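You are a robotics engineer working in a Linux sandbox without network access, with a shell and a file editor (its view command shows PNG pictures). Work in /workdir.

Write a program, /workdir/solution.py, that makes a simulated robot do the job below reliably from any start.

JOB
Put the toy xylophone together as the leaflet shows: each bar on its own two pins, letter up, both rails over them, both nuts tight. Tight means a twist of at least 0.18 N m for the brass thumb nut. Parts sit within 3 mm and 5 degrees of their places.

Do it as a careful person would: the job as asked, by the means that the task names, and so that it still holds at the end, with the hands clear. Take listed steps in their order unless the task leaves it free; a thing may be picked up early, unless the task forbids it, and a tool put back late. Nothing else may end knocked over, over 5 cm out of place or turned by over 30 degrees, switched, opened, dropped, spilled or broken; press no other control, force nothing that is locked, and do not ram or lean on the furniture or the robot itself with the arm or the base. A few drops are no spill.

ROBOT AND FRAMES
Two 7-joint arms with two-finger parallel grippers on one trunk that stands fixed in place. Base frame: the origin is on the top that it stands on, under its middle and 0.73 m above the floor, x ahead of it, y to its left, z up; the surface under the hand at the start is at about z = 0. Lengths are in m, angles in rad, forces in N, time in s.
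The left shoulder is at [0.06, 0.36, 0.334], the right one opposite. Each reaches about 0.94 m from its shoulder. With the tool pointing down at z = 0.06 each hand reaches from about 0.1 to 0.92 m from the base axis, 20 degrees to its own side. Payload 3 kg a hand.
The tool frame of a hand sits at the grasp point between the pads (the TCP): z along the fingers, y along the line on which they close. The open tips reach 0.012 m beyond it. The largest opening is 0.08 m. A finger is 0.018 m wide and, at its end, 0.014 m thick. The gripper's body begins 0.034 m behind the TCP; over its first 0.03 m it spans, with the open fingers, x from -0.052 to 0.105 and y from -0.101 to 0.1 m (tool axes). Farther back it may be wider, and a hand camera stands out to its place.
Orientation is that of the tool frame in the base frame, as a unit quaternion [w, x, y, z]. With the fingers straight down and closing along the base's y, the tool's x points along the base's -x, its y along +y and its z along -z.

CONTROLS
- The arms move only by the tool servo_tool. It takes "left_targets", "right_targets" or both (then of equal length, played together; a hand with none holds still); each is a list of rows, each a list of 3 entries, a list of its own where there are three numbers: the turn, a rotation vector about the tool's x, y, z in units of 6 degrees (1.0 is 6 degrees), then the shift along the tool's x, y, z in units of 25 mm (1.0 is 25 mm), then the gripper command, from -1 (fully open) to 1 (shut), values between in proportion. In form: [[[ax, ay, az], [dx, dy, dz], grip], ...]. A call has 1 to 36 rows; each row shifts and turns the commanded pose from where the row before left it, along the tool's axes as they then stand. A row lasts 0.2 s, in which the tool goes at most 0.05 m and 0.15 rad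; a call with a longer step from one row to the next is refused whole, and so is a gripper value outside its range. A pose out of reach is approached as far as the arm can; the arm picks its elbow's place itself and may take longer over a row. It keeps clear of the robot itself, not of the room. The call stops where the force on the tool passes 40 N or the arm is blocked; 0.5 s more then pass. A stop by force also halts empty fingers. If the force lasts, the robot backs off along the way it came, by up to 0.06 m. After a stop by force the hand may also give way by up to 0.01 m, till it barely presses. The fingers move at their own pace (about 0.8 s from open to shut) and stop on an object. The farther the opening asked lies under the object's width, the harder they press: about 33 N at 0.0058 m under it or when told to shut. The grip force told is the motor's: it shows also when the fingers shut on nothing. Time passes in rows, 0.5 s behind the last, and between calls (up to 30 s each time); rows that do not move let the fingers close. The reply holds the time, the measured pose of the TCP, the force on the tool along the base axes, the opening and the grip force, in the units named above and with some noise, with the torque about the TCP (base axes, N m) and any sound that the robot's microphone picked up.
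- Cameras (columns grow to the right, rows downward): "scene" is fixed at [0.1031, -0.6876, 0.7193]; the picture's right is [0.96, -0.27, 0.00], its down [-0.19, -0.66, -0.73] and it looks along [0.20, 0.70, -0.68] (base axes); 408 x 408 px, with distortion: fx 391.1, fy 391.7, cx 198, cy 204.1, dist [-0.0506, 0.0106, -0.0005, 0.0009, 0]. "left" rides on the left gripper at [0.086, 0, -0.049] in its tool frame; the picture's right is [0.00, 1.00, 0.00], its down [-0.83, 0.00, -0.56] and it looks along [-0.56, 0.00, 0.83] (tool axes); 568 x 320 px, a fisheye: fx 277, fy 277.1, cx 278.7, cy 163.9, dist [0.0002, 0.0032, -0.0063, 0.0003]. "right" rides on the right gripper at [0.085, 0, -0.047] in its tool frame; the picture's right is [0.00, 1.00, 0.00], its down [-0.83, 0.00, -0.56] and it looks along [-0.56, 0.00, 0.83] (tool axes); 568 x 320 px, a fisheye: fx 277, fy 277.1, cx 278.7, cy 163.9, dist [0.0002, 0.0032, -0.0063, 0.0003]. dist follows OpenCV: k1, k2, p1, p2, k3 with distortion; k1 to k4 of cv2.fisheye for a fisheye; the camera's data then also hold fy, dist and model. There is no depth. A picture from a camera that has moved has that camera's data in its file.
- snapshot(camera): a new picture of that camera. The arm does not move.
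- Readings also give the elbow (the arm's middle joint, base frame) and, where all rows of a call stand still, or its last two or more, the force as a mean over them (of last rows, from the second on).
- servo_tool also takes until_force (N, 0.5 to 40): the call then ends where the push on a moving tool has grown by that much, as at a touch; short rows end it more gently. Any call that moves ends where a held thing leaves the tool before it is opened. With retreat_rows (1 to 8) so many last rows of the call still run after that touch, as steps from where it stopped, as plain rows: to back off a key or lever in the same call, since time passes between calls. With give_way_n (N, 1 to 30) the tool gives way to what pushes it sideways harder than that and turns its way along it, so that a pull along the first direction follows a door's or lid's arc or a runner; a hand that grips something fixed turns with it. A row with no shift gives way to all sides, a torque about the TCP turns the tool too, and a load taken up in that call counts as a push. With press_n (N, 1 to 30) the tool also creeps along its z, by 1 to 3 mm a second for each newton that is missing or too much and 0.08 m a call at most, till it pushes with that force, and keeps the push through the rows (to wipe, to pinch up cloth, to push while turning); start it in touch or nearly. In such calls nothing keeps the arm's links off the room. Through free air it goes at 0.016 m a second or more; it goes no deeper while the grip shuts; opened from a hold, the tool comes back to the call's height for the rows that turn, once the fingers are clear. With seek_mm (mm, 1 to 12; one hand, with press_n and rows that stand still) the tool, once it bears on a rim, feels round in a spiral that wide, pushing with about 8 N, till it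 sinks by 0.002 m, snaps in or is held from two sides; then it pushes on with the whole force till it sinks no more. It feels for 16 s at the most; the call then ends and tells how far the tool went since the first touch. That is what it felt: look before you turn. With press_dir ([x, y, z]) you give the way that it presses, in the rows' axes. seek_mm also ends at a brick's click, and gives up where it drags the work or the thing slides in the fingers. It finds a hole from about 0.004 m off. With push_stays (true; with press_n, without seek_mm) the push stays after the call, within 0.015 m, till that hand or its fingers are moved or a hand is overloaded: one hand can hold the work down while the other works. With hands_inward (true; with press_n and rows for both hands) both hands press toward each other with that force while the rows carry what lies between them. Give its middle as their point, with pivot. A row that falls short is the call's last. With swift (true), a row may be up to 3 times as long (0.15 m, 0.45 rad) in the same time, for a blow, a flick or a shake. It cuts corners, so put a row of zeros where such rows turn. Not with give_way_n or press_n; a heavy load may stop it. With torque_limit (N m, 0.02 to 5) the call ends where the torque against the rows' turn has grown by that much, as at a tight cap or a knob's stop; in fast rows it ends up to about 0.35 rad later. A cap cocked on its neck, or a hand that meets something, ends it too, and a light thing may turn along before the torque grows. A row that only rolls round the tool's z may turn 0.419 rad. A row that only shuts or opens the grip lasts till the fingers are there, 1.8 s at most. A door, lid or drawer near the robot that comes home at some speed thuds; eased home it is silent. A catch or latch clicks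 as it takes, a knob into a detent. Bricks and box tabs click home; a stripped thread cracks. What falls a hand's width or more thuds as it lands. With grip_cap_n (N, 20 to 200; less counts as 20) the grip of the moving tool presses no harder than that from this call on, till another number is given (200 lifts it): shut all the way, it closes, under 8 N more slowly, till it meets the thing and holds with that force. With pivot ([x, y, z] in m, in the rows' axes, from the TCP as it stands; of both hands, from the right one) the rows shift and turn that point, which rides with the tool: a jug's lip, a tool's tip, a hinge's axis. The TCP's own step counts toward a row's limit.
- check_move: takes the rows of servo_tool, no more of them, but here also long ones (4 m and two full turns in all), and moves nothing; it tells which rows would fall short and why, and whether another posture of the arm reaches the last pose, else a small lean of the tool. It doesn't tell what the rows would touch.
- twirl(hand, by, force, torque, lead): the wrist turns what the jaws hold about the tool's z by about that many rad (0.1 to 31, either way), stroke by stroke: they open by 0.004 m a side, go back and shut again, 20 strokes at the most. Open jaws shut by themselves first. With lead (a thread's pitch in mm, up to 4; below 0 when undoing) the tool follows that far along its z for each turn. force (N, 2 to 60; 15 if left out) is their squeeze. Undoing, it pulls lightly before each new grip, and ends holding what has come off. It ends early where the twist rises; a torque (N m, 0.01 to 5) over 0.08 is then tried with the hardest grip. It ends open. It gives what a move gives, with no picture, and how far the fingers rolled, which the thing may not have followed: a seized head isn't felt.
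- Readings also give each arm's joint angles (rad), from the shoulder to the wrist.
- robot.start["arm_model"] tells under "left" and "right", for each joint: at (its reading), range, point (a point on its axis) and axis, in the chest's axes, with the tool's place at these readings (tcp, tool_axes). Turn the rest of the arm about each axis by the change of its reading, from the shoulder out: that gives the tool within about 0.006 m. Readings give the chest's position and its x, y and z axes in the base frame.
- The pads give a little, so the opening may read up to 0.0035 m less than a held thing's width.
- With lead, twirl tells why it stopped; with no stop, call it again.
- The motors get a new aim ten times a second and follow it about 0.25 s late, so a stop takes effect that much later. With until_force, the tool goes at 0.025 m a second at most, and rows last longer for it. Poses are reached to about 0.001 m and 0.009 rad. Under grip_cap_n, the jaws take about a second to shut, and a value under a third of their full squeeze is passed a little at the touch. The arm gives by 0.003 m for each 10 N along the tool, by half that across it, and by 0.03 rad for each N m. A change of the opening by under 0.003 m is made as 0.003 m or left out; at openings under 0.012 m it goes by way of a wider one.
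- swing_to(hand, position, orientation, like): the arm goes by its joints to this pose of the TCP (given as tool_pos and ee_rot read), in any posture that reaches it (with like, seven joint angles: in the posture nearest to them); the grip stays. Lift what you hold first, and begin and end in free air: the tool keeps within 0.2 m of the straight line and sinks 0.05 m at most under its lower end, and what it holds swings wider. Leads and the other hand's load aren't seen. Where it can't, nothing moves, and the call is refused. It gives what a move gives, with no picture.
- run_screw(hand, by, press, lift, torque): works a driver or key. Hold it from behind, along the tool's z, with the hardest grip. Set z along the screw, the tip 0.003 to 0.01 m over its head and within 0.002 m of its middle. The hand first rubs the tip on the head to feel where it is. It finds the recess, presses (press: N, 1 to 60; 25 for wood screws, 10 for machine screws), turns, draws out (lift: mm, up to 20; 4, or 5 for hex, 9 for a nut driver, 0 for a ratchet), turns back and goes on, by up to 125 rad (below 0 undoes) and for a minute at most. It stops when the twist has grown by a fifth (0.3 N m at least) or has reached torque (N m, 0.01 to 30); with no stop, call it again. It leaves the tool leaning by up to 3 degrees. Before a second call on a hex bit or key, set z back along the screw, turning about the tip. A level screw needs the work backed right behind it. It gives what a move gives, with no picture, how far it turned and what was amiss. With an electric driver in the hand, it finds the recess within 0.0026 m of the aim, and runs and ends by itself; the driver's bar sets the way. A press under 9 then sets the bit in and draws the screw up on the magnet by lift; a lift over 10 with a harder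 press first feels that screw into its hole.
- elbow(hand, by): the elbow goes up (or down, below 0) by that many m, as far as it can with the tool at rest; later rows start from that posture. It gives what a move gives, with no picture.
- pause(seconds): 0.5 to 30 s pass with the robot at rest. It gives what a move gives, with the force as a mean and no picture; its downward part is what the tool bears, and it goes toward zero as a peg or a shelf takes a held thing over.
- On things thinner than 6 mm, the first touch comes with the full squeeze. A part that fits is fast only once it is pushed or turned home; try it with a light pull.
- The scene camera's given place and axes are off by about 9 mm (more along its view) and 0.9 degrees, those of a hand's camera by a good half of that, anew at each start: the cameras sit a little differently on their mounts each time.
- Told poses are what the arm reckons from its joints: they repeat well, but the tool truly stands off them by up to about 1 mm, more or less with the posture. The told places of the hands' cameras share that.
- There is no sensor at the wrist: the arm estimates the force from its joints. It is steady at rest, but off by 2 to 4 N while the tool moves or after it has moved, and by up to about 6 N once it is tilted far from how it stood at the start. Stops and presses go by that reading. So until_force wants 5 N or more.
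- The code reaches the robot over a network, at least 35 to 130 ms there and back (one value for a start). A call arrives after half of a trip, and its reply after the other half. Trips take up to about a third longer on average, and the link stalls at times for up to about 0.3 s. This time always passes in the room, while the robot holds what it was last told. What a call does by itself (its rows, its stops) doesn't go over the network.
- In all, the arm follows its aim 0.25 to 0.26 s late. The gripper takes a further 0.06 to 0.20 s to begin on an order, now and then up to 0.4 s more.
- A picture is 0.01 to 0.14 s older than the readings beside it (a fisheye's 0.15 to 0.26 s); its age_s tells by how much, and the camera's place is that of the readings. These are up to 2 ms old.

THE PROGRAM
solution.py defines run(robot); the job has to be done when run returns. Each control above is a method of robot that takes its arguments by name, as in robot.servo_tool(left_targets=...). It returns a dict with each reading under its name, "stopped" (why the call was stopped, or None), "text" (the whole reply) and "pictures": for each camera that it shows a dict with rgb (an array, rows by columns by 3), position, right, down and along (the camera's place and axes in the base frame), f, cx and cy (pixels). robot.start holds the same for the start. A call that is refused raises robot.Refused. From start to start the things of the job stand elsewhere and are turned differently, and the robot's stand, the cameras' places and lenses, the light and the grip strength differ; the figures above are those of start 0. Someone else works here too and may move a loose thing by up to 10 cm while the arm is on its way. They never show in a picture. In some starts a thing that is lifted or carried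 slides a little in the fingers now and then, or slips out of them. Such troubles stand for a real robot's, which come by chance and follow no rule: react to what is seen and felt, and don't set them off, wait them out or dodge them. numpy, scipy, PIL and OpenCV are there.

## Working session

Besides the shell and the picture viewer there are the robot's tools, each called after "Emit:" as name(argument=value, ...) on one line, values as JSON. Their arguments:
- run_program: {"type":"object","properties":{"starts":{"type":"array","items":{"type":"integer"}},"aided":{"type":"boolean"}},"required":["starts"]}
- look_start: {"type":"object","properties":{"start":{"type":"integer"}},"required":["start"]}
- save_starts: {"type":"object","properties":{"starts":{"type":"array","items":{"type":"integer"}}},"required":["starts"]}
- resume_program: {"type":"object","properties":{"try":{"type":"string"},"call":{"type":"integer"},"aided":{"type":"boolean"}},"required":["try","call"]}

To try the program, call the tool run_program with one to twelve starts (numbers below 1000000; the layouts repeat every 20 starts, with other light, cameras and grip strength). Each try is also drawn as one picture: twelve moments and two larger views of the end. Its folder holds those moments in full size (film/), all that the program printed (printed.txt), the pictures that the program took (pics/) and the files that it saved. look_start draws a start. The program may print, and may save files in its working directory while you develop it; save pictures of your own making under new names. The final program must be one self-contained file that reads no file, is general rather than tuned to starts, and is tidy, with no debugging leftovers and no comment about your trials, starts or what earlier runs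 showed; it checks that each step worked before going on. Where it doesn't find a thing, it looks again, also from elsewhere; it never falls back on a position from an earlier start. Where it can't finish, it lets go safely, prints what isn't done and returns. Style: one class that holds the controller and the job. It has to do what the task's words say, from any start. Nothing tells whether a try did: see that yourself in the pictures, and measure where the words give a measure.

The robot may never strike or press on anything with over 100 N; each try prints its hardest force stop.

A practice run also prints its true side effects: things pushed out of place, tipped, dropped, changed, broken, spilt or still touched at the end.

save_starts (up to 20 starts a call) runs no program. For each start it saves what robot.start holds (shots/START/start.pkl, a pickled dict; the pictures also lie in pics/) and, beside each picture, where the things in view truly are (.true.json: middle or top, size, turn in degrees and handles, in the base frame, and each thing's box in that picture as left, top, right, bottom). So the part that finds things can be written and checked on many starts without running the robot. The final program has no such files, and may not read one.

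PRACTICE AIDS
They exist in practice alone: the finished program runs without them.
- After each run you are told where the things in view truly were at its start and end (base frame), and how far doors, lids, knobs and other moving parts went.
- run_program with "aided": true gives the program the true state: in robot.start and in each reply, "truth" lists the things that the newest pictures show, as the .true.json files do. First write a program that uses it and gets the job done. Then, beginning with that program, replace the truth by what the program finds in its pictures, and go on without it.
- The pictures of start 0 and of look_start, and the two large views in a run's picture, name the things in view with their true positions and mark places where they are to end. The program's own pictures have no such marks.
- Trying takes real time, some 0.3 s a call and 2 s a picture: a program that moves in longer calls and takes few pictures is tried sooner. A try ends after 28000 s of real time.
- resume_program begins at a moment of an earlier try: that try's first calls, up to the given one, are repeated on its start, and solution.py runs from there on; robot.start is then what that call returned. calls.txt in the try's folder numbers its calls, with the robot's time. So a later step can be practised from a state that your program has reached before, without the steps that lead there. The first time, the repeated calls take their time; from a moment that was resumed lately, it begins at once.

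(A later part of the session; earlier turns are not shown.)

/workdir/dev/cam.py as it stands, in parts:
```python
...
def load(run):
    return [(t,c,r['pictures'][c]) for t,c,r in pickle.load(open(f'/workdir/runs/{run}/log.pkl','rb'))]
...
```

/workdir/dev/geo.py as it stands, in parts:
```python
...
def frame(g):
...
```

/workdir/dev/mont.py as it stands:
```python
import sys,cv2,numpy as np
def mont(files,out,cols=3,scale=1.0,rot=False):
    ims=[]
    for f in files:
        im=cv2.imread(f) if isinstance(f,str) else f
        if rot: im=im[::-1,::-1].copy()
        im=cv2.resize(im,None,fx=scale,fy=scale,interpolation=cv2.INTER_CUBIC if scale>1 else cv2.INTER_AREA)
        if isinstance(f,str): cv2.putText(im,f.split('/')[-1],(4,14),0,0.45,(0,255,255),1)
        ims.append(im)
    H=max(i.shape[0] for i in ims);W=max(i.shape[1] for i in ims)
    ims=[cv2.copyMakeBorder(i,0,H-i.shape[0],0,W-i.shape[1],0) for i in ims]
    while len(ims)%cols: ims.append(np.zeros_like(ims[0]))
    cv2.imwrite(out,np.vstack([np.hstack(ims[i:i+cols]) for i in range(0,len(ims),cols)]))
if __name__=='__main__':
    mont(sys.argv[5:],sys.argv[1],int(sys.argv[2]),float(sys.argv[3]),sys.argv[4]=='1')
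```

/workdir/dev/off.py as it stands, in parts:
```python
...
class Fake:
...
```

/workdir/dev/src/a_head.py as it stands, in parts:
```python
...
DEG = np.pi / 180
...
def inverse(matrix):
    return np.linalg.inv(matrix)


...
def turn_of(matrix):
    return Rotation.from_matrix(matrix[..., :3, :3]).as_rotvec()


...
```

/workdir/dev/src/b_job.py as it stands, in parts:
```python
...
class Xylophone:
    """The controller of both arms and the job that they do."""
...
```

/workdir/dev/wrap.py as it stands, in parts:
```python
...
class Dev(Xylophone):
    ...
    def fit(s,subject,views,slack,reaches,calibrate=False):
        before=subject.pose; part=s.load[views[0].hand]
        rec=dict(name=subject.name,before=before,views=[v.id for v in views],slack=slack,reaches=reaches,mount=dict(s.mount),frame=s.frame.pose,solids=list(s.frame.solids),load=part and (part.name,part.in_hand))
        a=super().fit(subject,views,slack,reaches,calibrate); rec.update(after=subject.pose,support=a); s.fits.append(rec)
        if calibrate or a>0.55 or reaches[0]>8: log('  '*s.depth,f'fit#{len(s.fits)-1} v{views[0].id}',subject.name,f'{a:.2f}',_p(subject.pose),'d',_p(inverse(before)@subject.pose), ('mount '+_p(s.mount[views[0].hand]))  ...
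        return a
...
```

```bash
cd /workdir/dev; cat > t24.py <<'E'
from off import *
import sys
C=pickle.load(open('/tmp/cal.pkl','rb'))
R=(18, 15, 12, 10, 7, 5, 4, 3, 3)
for st in map(int,sys.argv[1:]):
    job=Xylophone(Fake(C[st]['start'])); F=C[st]['cal'][0][0]['after']
    for f,V in C[st]['cal']:
        print(st,V[0].hand,{k:V[0].lens[k] for k in ('f','fy','cx','cy','age_s')})
        for v in V:
            job.mount[v.hand]=np.eye(4); job.frame.pose=F
            for _ in range(3): s=job.fit(job.frame,[v],(1.001,1.001,0.01,0.001,0.001,0.001),R,calibrate=True); m=job.mount[v.hand]; d=inverse(F)@job.frame.pose; job.mount[v.hand]=inverse(v.told)@F@inverse(job.frame.pose)@v.told@m; job.frame.pose=F
            m=job.mount[v.hand]; print('  ',f'{s:.2f}',np.r_[m[:3,3]*1000,turn_of(m)/DEG].round(1),'q',v.q.round(1),v.lens['age_s'],(inverse(v.tool)@v.told)[:3,3]*1000)
E
python3 t24.py 12 8 0
```

```text
12 left {'f': 277.0, 'fy': 277.1, 'cx': 278.7, 'cy': 163.9, 'age_s': 0.184}
   0.90 [-3.4 -3.   6.3  0.2  0.3  0.4] q [0.8 0.4 0.2 2.1 0.2 1.  0.6] 0.184 [ 86.71  -0.38 -49.02]
   0.84 [-3.5 -3.   6.9  0.3  0.3  0.3] q [-0.3 -0.8  1.5  2.7  1.3  1.   1.4] 0.192 [ 86.27   0.24 -49.67]
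   0.90 [-3.6 -2.7  6.3  0.3  0.3  0.4] q [-0.2  0.8  1.4  2.3 -1.1  1.  -0.9] 0.192 [ 85.02  -0.28 -49.46]
   0.86 [-3.5 -2.2  6.8  0.4  0.3  0.4] q [-0.1  0.9  1.4  2.3 -1.   1.5  0.1] 0.165 [ 85.82  -0.54 -49.58]
12 right {'f': 277.0, 'fy': 277.1, 'cx': 278.7, 'cy': 163.9, 'age_s': 0.189}
   0.92 [-3.  -3.8  2.  -0.1 -0.2  0. ] q [0.4 0.  0.4 2.6 0.2 0.9 0.3] 0.189 [ 85.9   -0.41 -48.89]
   0.90 [-3.  -2.6  1.9  0.1 -0.1  0.1] q [ 0.5 -0.   0.5  2.6 -0.   0.7 -0.2] 0.176 [ 86.46  -0.1  -49.11]
   0.86 [-1.9 -3.1  1.3  0.4 -0.3  0.1] q [-0.2 -1.1  1.4  2.8  1.2  1.  -2.7] 0.199 [ 86.07   0.39 -48.9 ]
   0.88 [-3.5 -0.2  3.3  0.   0.   0.3] q [-0.4 -0.8  1.5  2.8  1.7  1.1  1.1] 0.181 [ 85.72  -0.22 -49.15]
8 left {'f': 277.0, 'fy': 277.1, 'cx': 278.7, 'cy': 163.9, 'age_s': 0.207}
   0.93 [ 0.6  2.9 10.5  0.2  0.1  0.6] q [0.7 0.3 0.3 2.2 0.2 1.  0.6] 0.207 [ 86.12  -0.54 -49.07]
   0.91 [ 0.7  3.1 11.   0.2  0.1  0.6] q [-0.3 -0.9  1.4  2.7  1.3  1.1  1.4] 0.209 [ 86.61   0.39 -49.24]
   0.93 [ 0.9  3.  10.8  0.2  0.   0.6] q [-0.4  0.8  1.5  2.4 -1.2  1.1 -0.9] 0.213 [ 85.71   0.16 -49.56]
   0.86 [ 0.5  4.  11.   0.5  0.1  0.6] q [-0.3  0.9  1.5  2.4 -1.1  1.5  0.1] 0.216 [ 85.61  -0.36 -49.39]
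8 right {'f': 277.0, 'fy': 277.1, 'cx': 278.7, 'cy': 163.9, 'age_s': 0.17}
   0.90 [ 1.3 -6.1  2.9 -0.8 -0.   0.6] q [0.5 0.1 0.3 2.4 0.2 1.  0.4] 0.17 [ 85.82  -0.17 -49.21]
   0.93 [ 1.1 -5.4  2.4 -0.8  0.   0.5] q [ 0.8  0.1  0.3  2.4 -0.1  0.8 -0.1] 0.182 [ 86.11  -0.49 -48.86]
   0.91 [ 0.9 -5.8  0.6 -0.3 -0.3  0.4] q [-0.2 -0.8  1.5  2.7  1.   0.8 -2.5] 0.191 [ 85.98   0.12 -48.78]
   0.84 [ 1.3 -4.7  2.  -0.6  0.3  0.7] q [-0.6 -0.8  1.6  2.6  1.7  1.1  1.1] 0.183 [ 85.87   0.16 -48.86]
0 left {'f': 277.0, 'fy': 277.1, 'cx': 278.7, 'cy': 163.9, 'age_s': 0.232}
   0.83 [1.3 5.  1.3 0.1 0.1 0.4] q [0.5 0.2 0.3 2.3 0.2 1.  0.4] 0.232 [ 86.08   0.53 -49.21]
   0.90 [1.6 5.4 1.2 0.2 0.1 0.3] q [-0.1 -0.9  1.4  2.7  1.3  1.   1.5] 0.246 [ 85.59  -0.12 -49.46]
   0.88 [ 2.1  5.3  1.6  0.3 -0.1  0.2] q [-0.4 -0.6  1.6  2.6  0.9  0.7 -2.5] 0.227 [ 86.61  -0.25 -49.32]
   0.87 [ 2.3  6.4  1.8  0.4 -0.1  0.3] q [-0.8 -0.4  2.   2.3  0.4  1.1 -0.4] 0.222 [ 86.6    0.59 -49.29]
0 right {'f': 277.0, 'fy': 277.1, 'cx': 278.7, 'cy': 163.9, 'age_s': 0.192}
   0.83 [ -0.4   2.5 -14.5  -0.5  -0.   -0.2] q [0.6 0.3 0.3 2.1 0.2 1.  0.5] 0.192 [ 84.91   0.59 -47.22]
   0.89 [  0.5   2.1 -15.1  -0.2  -0.1  -0.2] q [ 0.9 -0.   0.3  2.6  0.   0.7 -0.1] 0.197 [ 84.98   0.2  -47.6 ]
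   0.80 [  2.2   1.4 -15.6  -0.1  -0.1  -0.3] q [ 0.8  0.   0.2  2.6 -0.3  0.5 -1.6] 0.196 [ 84.66   0.06 -47.3 ]
   0.83 [  2.4   3.4 -13.2  -0.4  -0.1  -0.3] q [-0.4  0.5  1.5  2.5  2.5 -0.3 -0.2] 0.213 [ 85.28  -0.21 -47.35]
```

```bash
cd /workdir/dev; ls; wc -l src/*; cat src/a_head.py
```

```text
base.py
cam.py
e1.py
e2.py
e3.py
e4.py
e5.py
ed.py
geo.py
kin.py
m1.py
m10.py
m2.py
m3.py
m4.py
m5.py
m6.py
m7.py
m8.py
m9.py
mk.sh
mont.py
off.py
pf.py
src
src_v1
src_v2
src_v3
src_v4
src_v5
sum.sh
sum2.py
t1.py
t10.py
t11.py
t12.py
t13.py
t14.py
t15.py
t16.py
t17.py
t18.py
t19.py
t2.py
t20.py
t21.py
t22.py
t23.py
t24.py
t3.py
t4.py
t5.py
t6.py
t7.py
t8.py
t9.py
v.sh
vis0.py
wrap.py
  515 src/a_head.py
  386 src/b_job.py
  285 src/c_job.py
  174 src/d_job.py
   10 src/e_run.py
 1370 total
"""Puts the toy xylophone together: eight tone bars, two keeper rails and two thumb nuts.

Things are found by colour and outline in the hand cameras' pictures and then measured by fitting
their shapes to the edges there. Poses are 4 x 4 matrices in the base frame, in m and rad.
"""
from itertools import product
from types import SimpleNamespace as Record

import cv2
import numpy as np
from scipy import ndimage
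from scipy.optimize import minimize
from scipy.spatial.transform import Rotation

X, Y, Z = np.eye(3)
MM = 0.001
DEG = np.pi / 180
SIDES = {"left": 1, "right": -1}
TIP = 12 * MM               # the finger tips' reach beyond the TCP
HOVER = 0.115               # the TCP's height from which the hand goes down
CLEAR = 0.078               # the height above which a hand or its load is clear of the toy
BITE = 6.5 * MM             # how far down a bar's or rail's sides the finger tips go
NUT_BITE = 10.5 * MM        # and how far down a nut's
GRAIN = 2.5 * MM            # the cells of the maps in which things are searched for
THREAD = 12 * np.pi         # how far a nut runs free from its stud's lead-in down to the rail
TIGHT = 0.22                # the twist that a nut has to stand, in N m
GENTLY = {"step": 0.004, "until_force": 8}
LOOKOUTS = [(0.36, 0.01), (0.33, 0.3), (0.33, -0.3), (0.2, -0.1), (0.2, 0.1), (0.46, 0.25), (0.46, -0.25),
            (0.33, 0.45), (0.33, -0.45)]

# The toy. The frame's x runs from its wide to its narrow end.
BARS = [("red", "C", 151, -119.5), ("orange", "D", 144, -86.5), ("yellow", "E", 137, -53.5),
        ("green", "F", 130, -20.5), ("teal", "G", 122, 20.5), ("blue", "A", 115, 53.5),
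        ("purple", "B", 108, 86.5), ("pink", "C", 101, 119.5)]   # colour, letter, length, place
TAPER = 0.0579
LEAN = 27 * DEG             # the leaflet's, from upright
FELT_TOP, PIN_TOP, POST_TOP, DOWEL_TOP, STUD_TOP = 31.0, 46.5, 47.5, 59.0, 69.0

# Each material's colours, from shaded to glossy, as (log R/G, log B/G, log brightness).
TONES = {name: np.array(ends) for name, ends in {
    "red": [(1.05, -0.06, 4.3), (0.45, -0.03, 5.1)],
    "orange": [(0.58, -0.98, 4.4), (0.36, -0.30, 5.1)],
    "yellow": [(0.18, -0.95, 4.7), (0.07, -0.38, 5.3)],
    "green": [(-0.72, -0.66, 4.1), (-0.22, -0.22, 5.3)],
    "teal": [(-0.90, 0.03, 4.0), (-0.30, 0.00, 5.1)],
    "blue": [(-0.42, 0.58, 4.3), (-0.08, 0.26, 5.2)],
    "purple": [(0.40, 0.74, 4.1), (0.08, 0.21, 5.3)],
    "pink": [(0.53, 0.26, 4.7), (0.27, 0.16, 5.3)],
    "brass": [(0.24, -0.75, 3.1), (0.25, -1.15, 4.6)],
    "mirrored": [(0.20, -0.70, 2.9), (-0.20, -0.72, 2.9)],     # brass in which the mat shows
    "white": [(0.01, -0.07, 4.7), (0.01, -0.04, 5.4)],
    "wood": [(0.16, -0.28, 4.2), (0.21, -0.40, 5.0)],
    "board": [(0.20, -0.20, 3.5), (0.11, -0.27, 4.6)],
    "mat": [(-0.35, -0.19, 3.6), (-0.30, -0.15, 4.7)],
    "steel": [(-0.03, -0.02, 3.8), (-0.03, -0.02, 4.5)],
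    "dark": [(0.00, 0.00, 2.4), (0.00, 0.00, 3.8)]}.items()}


def unit(v):
    return v / (np.linalg.norm(v, axis=-1, keepdims=True) + 1e-12)


def pose(place=(0, 0, 0), turn=(0, 0, 0)):
    """The pose with this place and this rotation vector."""
    matrix = np.eye(4)
    matrix[:3, :3], matrix[:3, 3] = Rotation.from_rotvec(turn).as_matrix(), place
    return matrix


def inverse(matrix):
    return np.linalg.inv(matrix)


def carry(matrix, points):
    return points @ matrix[:3, :3].T + matrix[:3, 3]


def turn_of(matrix):
    return Rotation.from_matrix(matrix[..., :3, :3]).as_rotvec()


def yaw_of(matrix):
    return np.arctan2(matrix[1, 0], matrix[0, 0])


def tilt_of(matrix):
    return np.arccos(np.clip(matrix[2, 2], -1, 1))


def level(matrix, height):
    """The pose laid flat at this height."""
    return pose([*matrix[:2, 3], height], Z * yaw_of(matrix))


def raised(matrix, by):
    return pose(Z * by) @ matrix


def angle_of(matrix):
    return np.linalg.norm(turn_of(matrix))


def grid(xs, ys, zs):
    return np.stack(np.meshgrid(xs, ys, zs, indexing="ij"), -1)


AS_IT_IS = np.eye(4)
HALF_TURN = pose(turn=Z * np.pi)
DOWNWARD = pose(turn=Y * np.pi)


# ---------------------------------------------------------------- shapes

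def solid(kind, stuff, centre, size, yaw=0.0, rim=0.0):
    """A box, a plate (only its top's edges show), a rod, a drum or a hole's mouth; in mm."""
    return Record(kind=kind, stuff=stuff, pose=pose(np.array(centre) * MM, Z * yaw),
                  half=np.array(size) * MM / 2, rim=rim * MM, trust=1.0)


def upright(kind, stuff, x, y, foot, top, width):
    return solid(kind, stuff, [x, y, (foot + top) / 2], [width, width, top - foot])


def mouths(places, half_height, width):
    """The upper and lower mouths of holes that go through a part."""
    both = [solid("mouth", "dark", [x, 0, half_height], [width, width, 0]) for x in places * 2]
    for mouth in both[len(places):]:
        mouth.pose = pose(turn=X * np.pi) @ mouth.pose
    return both


def beam_y(x):
    return 34.8 - TAPER * x


def thing(name, kind, solids, looks, height, **more):
    """Something to be found. Its pose is None till then; height is where its top is expected.

    A part also has its seat on the frame, and the heights above that at which it meets its pins
    (entry) and at which the hand lets go of it (drop).
    """
    return Record(name=name, kind=kind, solids=solids, looks=looks, height=height * MM,
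                  pose=None, home=None, done=False, loose=kind == "nut", setbacks=0, **more)


def make_frame():
    solids = [solid("box", "wood", [x, 0, 8], [31, length, 12], rim=2)
              for x, length in ((-135.3, 160), (135.3, 120))]
    for side in (-1, 1):
        middle, yaw = side * beam_y(0), -side * np.arctan(TAPER)
        solids += [solid("box", "wood", [0, middle, 21], [312, 17.7, 14], yaw, rim=2),
                   solid("plate", "white", [0, middle, FELT_TOP - 1.2], [268, 12, 2.4], yaw),
                   upright("rod", "steel", 0, middle, FELT_TOP, POST_TOP, 10.6),
                   upright("rod", "steel", 0, middle, POST_TOP, STUD_TOP, 6)]
        solids += [upright("rod", "steel", x, side * beam_y(x), FELT_TOP, PIN_TOP - 1.5, 4.2)
                   for *_, x in BARS]
        for x in (-145.7, 145.7):
            solids += [upright("rod", "wood", x, side * beam_y(x), 28, POST_TOP, 12.7),
                       upright("rod", "wood", x, side * beam_y(x), POST_TOP, DOWEL_TOP - 3, 6)]
    return thing("frame", "frame", solids, {"wood", "white"}, 28)


def make_bar(colour, letter, length, x):
    solids = [solid("box", colour, [0, 0, 0], [length, 24, 9], rim=0.7)]
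    solids += mouths([-beam_y(x), beam_y(x)], 4.5, 5.7)
    seat = pose(np.array([x, 0, FELT_TOP + 4.5]) * MM, Z * np.pi / 2)
    looks = {colour, "brass"} if colour == "yellow" else {colour}
    return thing(colour + " bar", "bar", solids, looks, 25, seat=seat, letter=letter,
                 entry=(PIN_TOP - FELT_TOP) * MM, drop=BITE + 1.5 * MM)


def make_rail(side):
    solids = [solid("plate", "white", [0, 0, 0], [310, 16, 9])] + mouths([-146, 0, 146], 4.5, 7.3)
    seat = pose(np.array([0, side * beam_y(0), POST_TOP + 4.5]) * MM, Z * -side * np.arctan(TAPER))
    return thing("keeper rail", "rail", solids, {"white", "steel"}, 25, seat=seat,
                 entry=(STUD_TOP - POST_TOP) * MM, drop=1 * MM)


def make_nut(side):
    solids = [upright("drum", "brass", 0, 0, -2.8, 9, 25.2), upright("drum", "brass", 0, 0, -9, -2.8, 12)]
    seat = pose(np.array([0, side * beam_y(0), POST_TOP + 18]) * MM)
    return thing("thumb nut", "nut", solids + mouths([0], 9, 6.3), {"brass", "mirrored", "yellow"}, 18,
                 seat=seat, entry=(STUD_TOP - POST_TOP - 9) * MM, drop=7.5 * MM, turned=0.0)


def make_leaflet():
    """The leaflet, found by its lower margin. Its x points away from the robot, the way the sheet leans."""
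    sheet = solid("box", "white", [67, 0, 132], [14, 450, 305])
    sheet.pose = sheet.pose @ pose(turn=Y * LEAN)
    margin = solid("plate", "white", [12, 0, 0], [24, 442, 0])
    return thing("leaflet", "leaflet", [margin], {"white", "steel"}, 0, sheet=sheet)


MAST_FOOT = upright("rod", "dark", 0, 0, 0, 95, 70)


def finger_solids(opening):
    reach = opening / MM / 2
    return [solid("box", "dark", [0, side * (reach + out), z], size) for side in (-1, 1)
            for out, z, size in ((8.5, 1, [22, 20, 26]), (20, -27, [30, 40, 36]))]


def shows_no_holes(part):
    """Whether this is a rail on its edge: its holes are then lost in the shade of its sides."""
    return part.kind == "rail" and abs(part.pose[2, 1]) > 0.7


def top_grip(part, along=0.0):
    """The tool's pose, in the part's axes, in which it holds the upright part from above."""
    return pose([along, 0, 9 * MM + TIP - NUT_BITE if part.kind == "nut" else 4.5 * MM + TIP - BITE]) @ DOWNWARD


def side_grips(part):
    """Grips on a bar or a rail as (tool's pose in its axes, width, dislike): square to it, and more upright."""
    up, half, rail = part.pose[2, :3], part.solids[0].half, part.kind == "rail"
    plumb, slope = np.arctan2(-up[1], up[2]), np.arcsin(up[0])
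    square, shares = np.round(plumb / (np.pi / 2)) * np.pi / 2, np.linspace(-0.9, 0.9, 15)
    lean = abs(plumb - square)
    for askew, pitch in product([0, *np.arange(lean, 16 * DEG, -12 * DEG)], {0, slope * (abs(slope) > 16 * DEG)}):
        rolled = pose(turn=X * (square + np.copysign(askew, plumb - square)))
        corners = np.abs(carry(inverse(rolled), half * [[0, 1, 1], [0, 1, -1]]))
        top, (_, across, widest_at) = corners[:, 2].max(), corners[corners[:, 1].argmax()]
        bite = min(top + widest_at + 3 * MM, 20 * MM) if askew else BITE
        deepest = 4.5 * MM if rail and square == askew == 0 else 0
        for along, deeper in product(shares * np.abs(shares) ** 0.5 * half[0], {0, deepest}):
            grip = rolled @ pose([along, 0, top - bite - deeper], Y * pitch) @ pose(TIP * Z) @ DOWNWARD
            yield grip, 2 * across, (abs(along) / (0.01 if rail else 0.02) + (deeper < deepest)
                                     + 3 * (askew + abs(pitch)) + 6 * max(0, lean - askew - 20 * DEG))


def nut_grips(nut):
    """Grips on a nut as (tool's pose in its axes, width, dislike): on its head's rim or, if need be, by its ends."""
    up, head, width = nut.pose[2, :3], pose(3 * MM * Z), 2 * nut.solids[0].half[0]
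    high_side, from_head = np.arctan2(up[1], up[0]), inverse(head) @ top_grip(nut)
    if abs(up[2]) > 0.96:
        slants = [(side, np.pi * (up[2] < 0), 0) for side in np.arange(0, 180, 45) * DEG]
    else:
        slants = [(high_side + aside, tilt_of(nut.pose) - lean, abs(aside))
                  for lean, aside in product(np.arange(-10, 41, 5) * DEG, np.arange(-24, 25, 12) * DEG)]
    for side, slant, aside in slants:
        yield pose(turn=Z * side) @ head @ pose(turn=Y * slant) @ from_head, width, abs(slant) + 0.5 * aside
    if abs(up[2]) < 0.2:
        yield pose(turn=Z * high_side) @ pose(turn=Y * np.pi / 2) @ pose(turn=Z * np.pi / 2) @ from_head, 18 * MM, 2.5


def hand_points(opening):
    """Points on and between the finger tips' ends and on the underside of the gripper's body, in the tool's axes."""
    tips = grid(np.linspace(-9, 9, 7) * MM, np.linspace(-1, 1, 24) * (opening / 2 + 14 * MM), TIP)
    body = grid(np.linspace(-0.052, 0.03, 12), np.linspace(-0.1, 0.1, 28), -0.034)
    camera = grid(np.linspace(0.036, 0.105, 10), np.linspace(-0.03, 0.03, 9), -0.034)
    return tips.reshape(-1, 3), np.vstack([body.reshape(-1, 3), camera.reshape(-1, 3)])


def lowest_point(solids):
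    """The height of the lowest point of some boxes and drums."""
    drops = [s.half[0] * np.hypot(*s.pose[2, :2]) + s.half[2] * abs(s.pose[2, 2]) if s.kind == "drum"
             else np.abs(s.pose[2, :3]) @ s.half for s in solids]
    return min(s.pose[2, 3] - drop for s, drop in zip(solids, drops))


def placed(solids, matrix, **changes):
    return [Record(**{**vars(s), "pose": matrix @ s.pose, **changes}) for s in solids]


def grown(solids, by):
    return [Record(**{**vars(s), "half": s.half + by}) for s in solids]


def outline(shape, eye):
    """Points on a solid's outline as seen from the eye, with tangents and outward normals."""
    eye, half, pieces, lines = carry(inverse(shape.pose), eye), shape.half, [], []
    if shape.kind in ("rod", "drum"):
        slant = np.arccos(min(1.0, half[0] / (np.hypot(*eye[:2]) + 1e-9)))
        for angle in np.arctan2(eye[1], eye[0]) + np.array([-slant, slant]):
            normal = np.array([np.cos(angle), np.sin(angle), 0])
            lines.append((normal * half[0], 2, normal))
    if shape.kind in ("drum", "mouth"):
        angles = np.linspace(0, 2 * np.pi, 48 if half[0] > 8 * MM else 20, endpoint=False)
        out = np.stack([np.cos(angles), np.sin(angles), 0 * angles], 1)
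        for end in (1, -1) if shape.kind == "drum" else (1,):
            ring = out * half[0] + Z * end * half[2]
            if shape.kind == "mouth":
                shown, normals = unit(eye - ring)[:, 2] > 0.3, out
            else:
                shown = (end * eye[2] > half[2]) != (np.sum((eye - ring) * out, 1) > 0)
                normals = unit(out + Z * end)
            pieces.append((ring[shown], np.cross(Z, out)[shown], normals[shown]))
    if shape.kind in ("box", "plate"):
        top = max([*np.eye(3), *-np.eye(3)], key=lambda face: face @ shape.pose[2, :3])
        for axis, first, second in [(a, s, t) for a in range(3) for s in (-1, 1) for t in (-1, 1)]:
            corner = np.roll([0.0, first, second], axis)
            edge = corner * (half - shape.rim)
            if shape.kind == "plate":
                if corner @ top > 0:
                    lines.append((edge, axis, corner - top))
            elif np.sum(corner * (eye - edge) > 0) == 1:
                normal = unit(np.cross(eye - edge, np.eye(3)[axis]))
                normal *= np.sign(normal @ corner)
                lines.append((edge + shape.rim * normal, axis, normal))
    for middle, axis, normal in lines:
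        length, tangent = half[axis] - shape.rim - 1.5 * MM, np.eye(3)[axis]
        if length > 0:
            count = int(length / (1.5 * MM if length > 0.03 else 0.75 * MM)) + 1
            points = middle + np.linspace(-length, length, count)[:, None] * tangent
            pieces.append((points, np.tile(tangent, (count, 1)), np.tile(normal, (count, 1))))
    points, tangents, normals = np.concatenate([np.zeros((3, 0, 3)), *map(np.array, pieces)], 1)
    axes = shape.pose[:3, :3].T
    return carry(shape.pose, points), tangents @ axes, normals @ axes


def ray_entries(eye, points, solids):
    """Where the rays from the eye (0) through the points (1) enter each solid; inf for a miss."""
    poses, half = np.array([s.pose for s in solids]), np.array([s.half for s in solids])[:, None]
    start = (eye - poses[:, None, :3, 3]) @ poses[:, :3, :3]
    way = (points - eye) @ poses[:, :3, :3] + 1e-12
    first, last = np.sort([(-half - start) / way, (half - start) / way], 0)
    first, last = first.max(2), last.min(2)
    rods = np.array([s.kind in ("rod", "drum") for s in solids])
    start, way = start[rods, :, :2], way[rods, :, :2]
    speed = np.sum(way ** 2, 2)
    nearest = -np.sum(start * way, 2) / speed
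    inside = nearest ** 2 - (np.sum(start ** 2, 2) - half[rods, :, 0] ** 2) / speed
    inside = np.sqrt(np.maximum(inside, 0))
    first[rods] = np.maximum(first[rods], nearest - inside)
    last[rods] = np.minimum(last[rods], nearest + inside)
    return np.where((first < last) & (last > 0), first, np.inf)


# ---------------------------------------------------------------- pictures

def pixels(lens, points):
    """The fisheye's pixels of points given in the camera's axes."""
    radius = np.hypot(points[..., 0], points[..., 1]) + 1e-12
    angle = np.arctan2(radius, points[..., 2])
    scale = angle * np.polyval([*lens["dist"][::-1], 1], angle ** 2) / radius
    return points[..., :2] * scale[..., None] * [lens["f"], lens["fy"]] + [lens["cx"], lens["cy"]]


def in_picture(lens, spots):
    size = np.array(lens["rgb"].shape[1::-1])
    within = np.all((spots > 3) & (spots < size - 4), -1)
    return within & (np.linalg.norm(spots - size / 2, axis=-1) < size[0] / 2)


def colours_at(lens, spots):
    spots = spots.astype(np.float32)
    return cv2.remap(lens["rgb"].astype(np.float32), spots, None, cv2.INTER_CUBIC).clip(0)


def tone_of(rgb):
    red, green, blue = np.moveaxis(np.log(rgb + 8), -1, 0)
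    return np.stack([red - green, blue - green, (red + green + blue) / 3], -1)


def likeness(rgb, stuffs):
    """How likely it is that each pixel shows one of these materials."""
    spread = np.array([0.065, 0.075, 0.35])
    tone, odds = tone_of(rgb) / spread, {}
    for name, (shaded, glossy) in TONES.items():
        off, span = tone - shaded / spread, (glossy - shaded) / spread
        off -= np.clip(off @ span / (span @ span), 0, 1)[..., None] * span
        odds[name] = np.exp(-0.5 * np.sum(off ** 2, -1))
    return sum(odds[name] for name in stuffs) / (sum(odds.values()) + 1e-3)


def contrast(stuff, behind):
    """The weights that turn a step in tone into 1 for this material's edge in front of that one."""
    if stuff == "dark":
        return -Z
    back = TONES[behind].mean(0) if behind else np.array([0, -0.2, 4.2])
    step = TONES[stuff].mean(0) - back
    weights = step * [1, 1, 0.15]
    return weights / (weights @ step + 1e-3)


def find_edges(lens, spots, normals, contrasts, reach):
    """The offset along each normal of the likeliest edge within reach, and its strength."""
    steps = np.arange(-reach - 3, reach + 4)
    strip = spots[:, None] + steps[:, None] * normals[:, None]
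    sideways = (normals[:, ::-1] * [1, -1])[:, None]
    rgb = sum(colours_at(lens, strip + k * sideways) for k in (-1, 0, 1)) / 3
    slope, tone = np.linalg.norm(rgb[:, 2:] - rgb[:, :-2], axis=2), tone_of(rgb)
    fitting = np.clip(2.5 * np.einsum("nsk,nk->ns", tone[:, 1:-5] - tone[:, 5:-1], contrasts), 0, 1)
    before, here, after = slope[:, 1:-3], slope[:, 2:-2], slope[:, 3:-1]
    score = ((here >= before) & (here > after)) * fitting * here / (here + 15)
    score *= np.exp(-0.5 * (steps[3:-3] / (0.7 * reach)) ** 2)
    offsets = steps[3:-3] + 0.5 * (before - after) / np.minimum(before - 2 * here + after, -1e-6)
    best = np.arange(len(spots)), score.argmax(1)
    return np.where(score[best] > 0.12, offsets[best], 0), np.where(score[best] > 0.12, score[best], 0)


def attitudes(part, cloud):
    """Poses that the part may have if it fills this cloud of points."""
    middle, half = cloud.mean(0), part.solids[0].half[0]
    if part.kind == "nut":
        return [pose(middle - 2 * MM * Z, Z * yaw * DEG) @ pose(turn=Y * tilt * DEG) @ pose(-2.5 * MM * Z)
                for tilt, yaw in [(0, 0), (180, 0), *product((41, 90), range(0, 360, 30))]]
    core = cloud
    for _ in range(4):
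        middle = core.mean(0)
        axis = np.linalg.svd(core - middle, full_matrices=False)[2][0]
        apart = np.linalg.norm(np.cross(cloud - middle, axis), axis=1)
        core = cloud[apart <= np.percentile(apart, 70)]
    first, last = np.percentile((core - middle) @ axis, (0.5, 99.5))
    along = pose(middle, Z * np.arctan2(axis[1], axis[0])) @ pose(turn=-Y * np.arcsin(axis[2]))
    return [along @ pose(X * shift, X * roll * DEG) for shift in ((first + last) / 2, first + half, last - half)
            for roll in (0, 30, -30, 60, -60, 90)]


def glyph(letter):
    """The letter as it is printed on a bar, at four pixels to the mm."""
    sheet = cv2.putText(np.zeros((120, 120), np.uint8), letter, (20, 95), cv2.FONT_HERSHEY_SIMPLEX, 3, 255, 12)
    left, top, width, height = cv2.boundingRect(sheet)
    sheet = cv2.resize(sheet[top:top + height, left:left + width], (44, 51), interpolation=cv2.INTER_AREA)
    return np.pad(sheet, 5).astype(np.float32)


def footprint(solids, yaw):
    """A filter that answers to the solids' shape from above, less a margin round it."""
    corners = np.array([[-1, -1, 0], [1, -1, 0], [1, 1, 0], [-1, 1, 0]])
    angles = np.arange(12) * np.pi / 6
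    circle = np.stack([np.cos(angles), np.sin(angles), 0 * angles], 1)
    shapes = [carry(pose(turn=Z * yaw) @ s.pose, (circle if s.kind == "drum" else corners) * s.half)
              [:, 1::-1] / GRAIN for s in solids if s.kind in ("box", "plate", "drum")]
    middle = np.abs(np.vstack(shapes)).max(0).astype(int) + 6
    mask = np.zeros(2 * middle[::-1] + 1, np.uint8)
    for shape in shapes:
        cv2.fillConvexPoly(mask, np.round((shape + middle) * 16).astype(np.int32), 1, shift=4)
    margin = cv2.dilate(mask, cv2.getStructuringElement(cv2.MORPH_ELLIPSE, (9, 9))) - mask
    return (mask / mask.sum() - margin / margin.sum()).astype(np.float32)


# ---------------------------------------------------------------- arms

def make_arm(model, chest):
    tool = np.eye(4)
    tool[:3, :3] = Rotation.from_matrix(np.transpose(model["tool_axes"])).as_matrix()
    tool[:3, 3] = model["tcp"]
    return Record(at=np.array(model["at"]), limits=np.array(model["range"]).T, tool=chest @ tool,
                  points=carry(chest, np.array(model["point"])),
                  axes=unit(np.array(model["axis"]) @ chest[:3, :3].T))


def forward(arm, postures):
    """The tool's pose and the joints' points and axes in each posture."""
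    link, points, axes = np.tile(np.eye(4), (len(postures), 1, 1)), [], []
    for point, axis, angle in zip(arm.points, arm.axes, (postures - arm.at).T):
        points.append(link[:, :3] @ [*point, 1])
        axes.append(link[:, :3, :3] @ axis)
        link[:, :3, :3] = link[:, :3, :3] @ Rotation.from_rotvec(np.outer(angle, axis)).as_matrix()
        link[:, :3, 3] = points[-1] - link[:, :3, :3] @ point
    return link @ arm.tool, np.stack(points, 1), np.stack(axes, 1)


REST = np.array([-0.15, -0.45, 0, 2.45, 0, 1.15, -0.15])
JOINT_WEIGHTS = np.array([1, 1, 1, 1, 0.7, 0.7, 0.4])


def distance(change):
    """The size of a change of posture."""
    return np.linalg.norm(change * JOINT_WEIGHTS, axis=-1)


def jacobian(tools, points, axes):
    return np.concatenate([np.cross(axes, tools[:, None, :3, 3] - points), 0.3 * axes], 2)


def solve(arm, goal, postures):
    """Postures near the given ones that put the tool at the goal, and which of them do."""
    for _ in range(35):
        tools, points, axes = forward(arm, postures)
        miss = np.hstack([goal[:3, 3] - tools[:, :3, 3], 0.3 * turn_of(goal @ inverse(tools))])
        rates = jacobian(tools, points, axes)
        damped = rates.transpose(0, 2, 1) @ rates + 1e-4 * np.eye(6)
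        step = (rates @ np.linalg.solve(damped, miss[..., None]))[..., 0]
        step /= np.maximum(1, 2 * np.abs(step).max(1, keepdims=True))
        postures = np.clip(postures + step, arm.limits[0] + 0.04, arm.limits[1] - 0.04)
    return postures, np.linalg.norm(miss, axis=1) < 0.5 * MM


# Balls that cover an arm. Links: joint, share of the way to the next one, shift along its axis, radius.
LINK_BALLS = np.array([(1, 0, -0.07, 0.06), (1, 0, 0.07, 0.06), (1, 0.5, 0, 0.06), (1, 0.9, 0, 0.06),
                       (3, 0, -0.05, 0.06), (3, 0, 0.05, 0.06), (3, 0.3, 0, 0.08), (3, 0.62, 0, 0.07),
                       (5, 0, -0.06, 0.055), (5, 0, 0.06, 0.055)])
SHOULDER, FOREARM = slice(0, 4), slice(7, None)
# The hand: x, y and z in the tool's axes, radius.
HAND_BALLS = np.array([(0, 0, -0.2, 0.055), (0, 0, -0.13, 0.05), (-0.01, 0, -0.075, 0.042),
                       (0, -0.07, -0.07, 0.035), (0, 0.07, -0.07, 0.035), (0.082, 0, -0.062, 0.028),
                       (0, -0.04, -0.012, 0.024), (0, 0.04, -0.012, 0.024), (0, 0, -0.006, 0.018)])
NO_LOAD = np.zeros((0, 4))
# The gaps wanted to the toy, the other arm, the leaflet, the window sill and the things beside the mat.
BERTHS = np.array([0, 0, 0.03, 0.02, 0.01])[:, None]


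def balls(tools, points, axes, load=NO_LOAD):
    """The middles and radii of the balls round the links, the hand and, last, its load."""
    joint, share, shift = LINK_BALLS[:, 0].astype(int), LINK_BALLS[:, 1:2], LINK_BALLS[:, 2:3]
    links = points[:, joint] * (1 - share) + points[:, joint + 1] * share + axes[:, joint] * shift
    held = np.vstack([HAND_BALLS, load])
    hand = held[:, :3] @ tools[:, :3, :3].transpose(0, 2, 1) + tools[:, None, :3, 3]
    return np.concatenate([links, hand], 1), np.r_[LINK_BALLS[:, 3], held[:, 3]]


def corner_gaps(beyond, radii):
    """The least gap of each posture's balls to a block, from how far they are beyond its faces."""
    beyond = np.array(beyond)
    return (np.linalg.norm(beyond.clip(0), axis=0) + beyond.max(0).clip(None, 0) - radii).min(1)


def ball_gaps(middles, radii, others, their_radii):
    """The least gap of each posture's balls to those others."""
    apart = np.linalg.norm(middles[:, :, None] - others[:, None], axis=3)
    return (apart - radii[:, None] - their_radii).min((1, 2))
```

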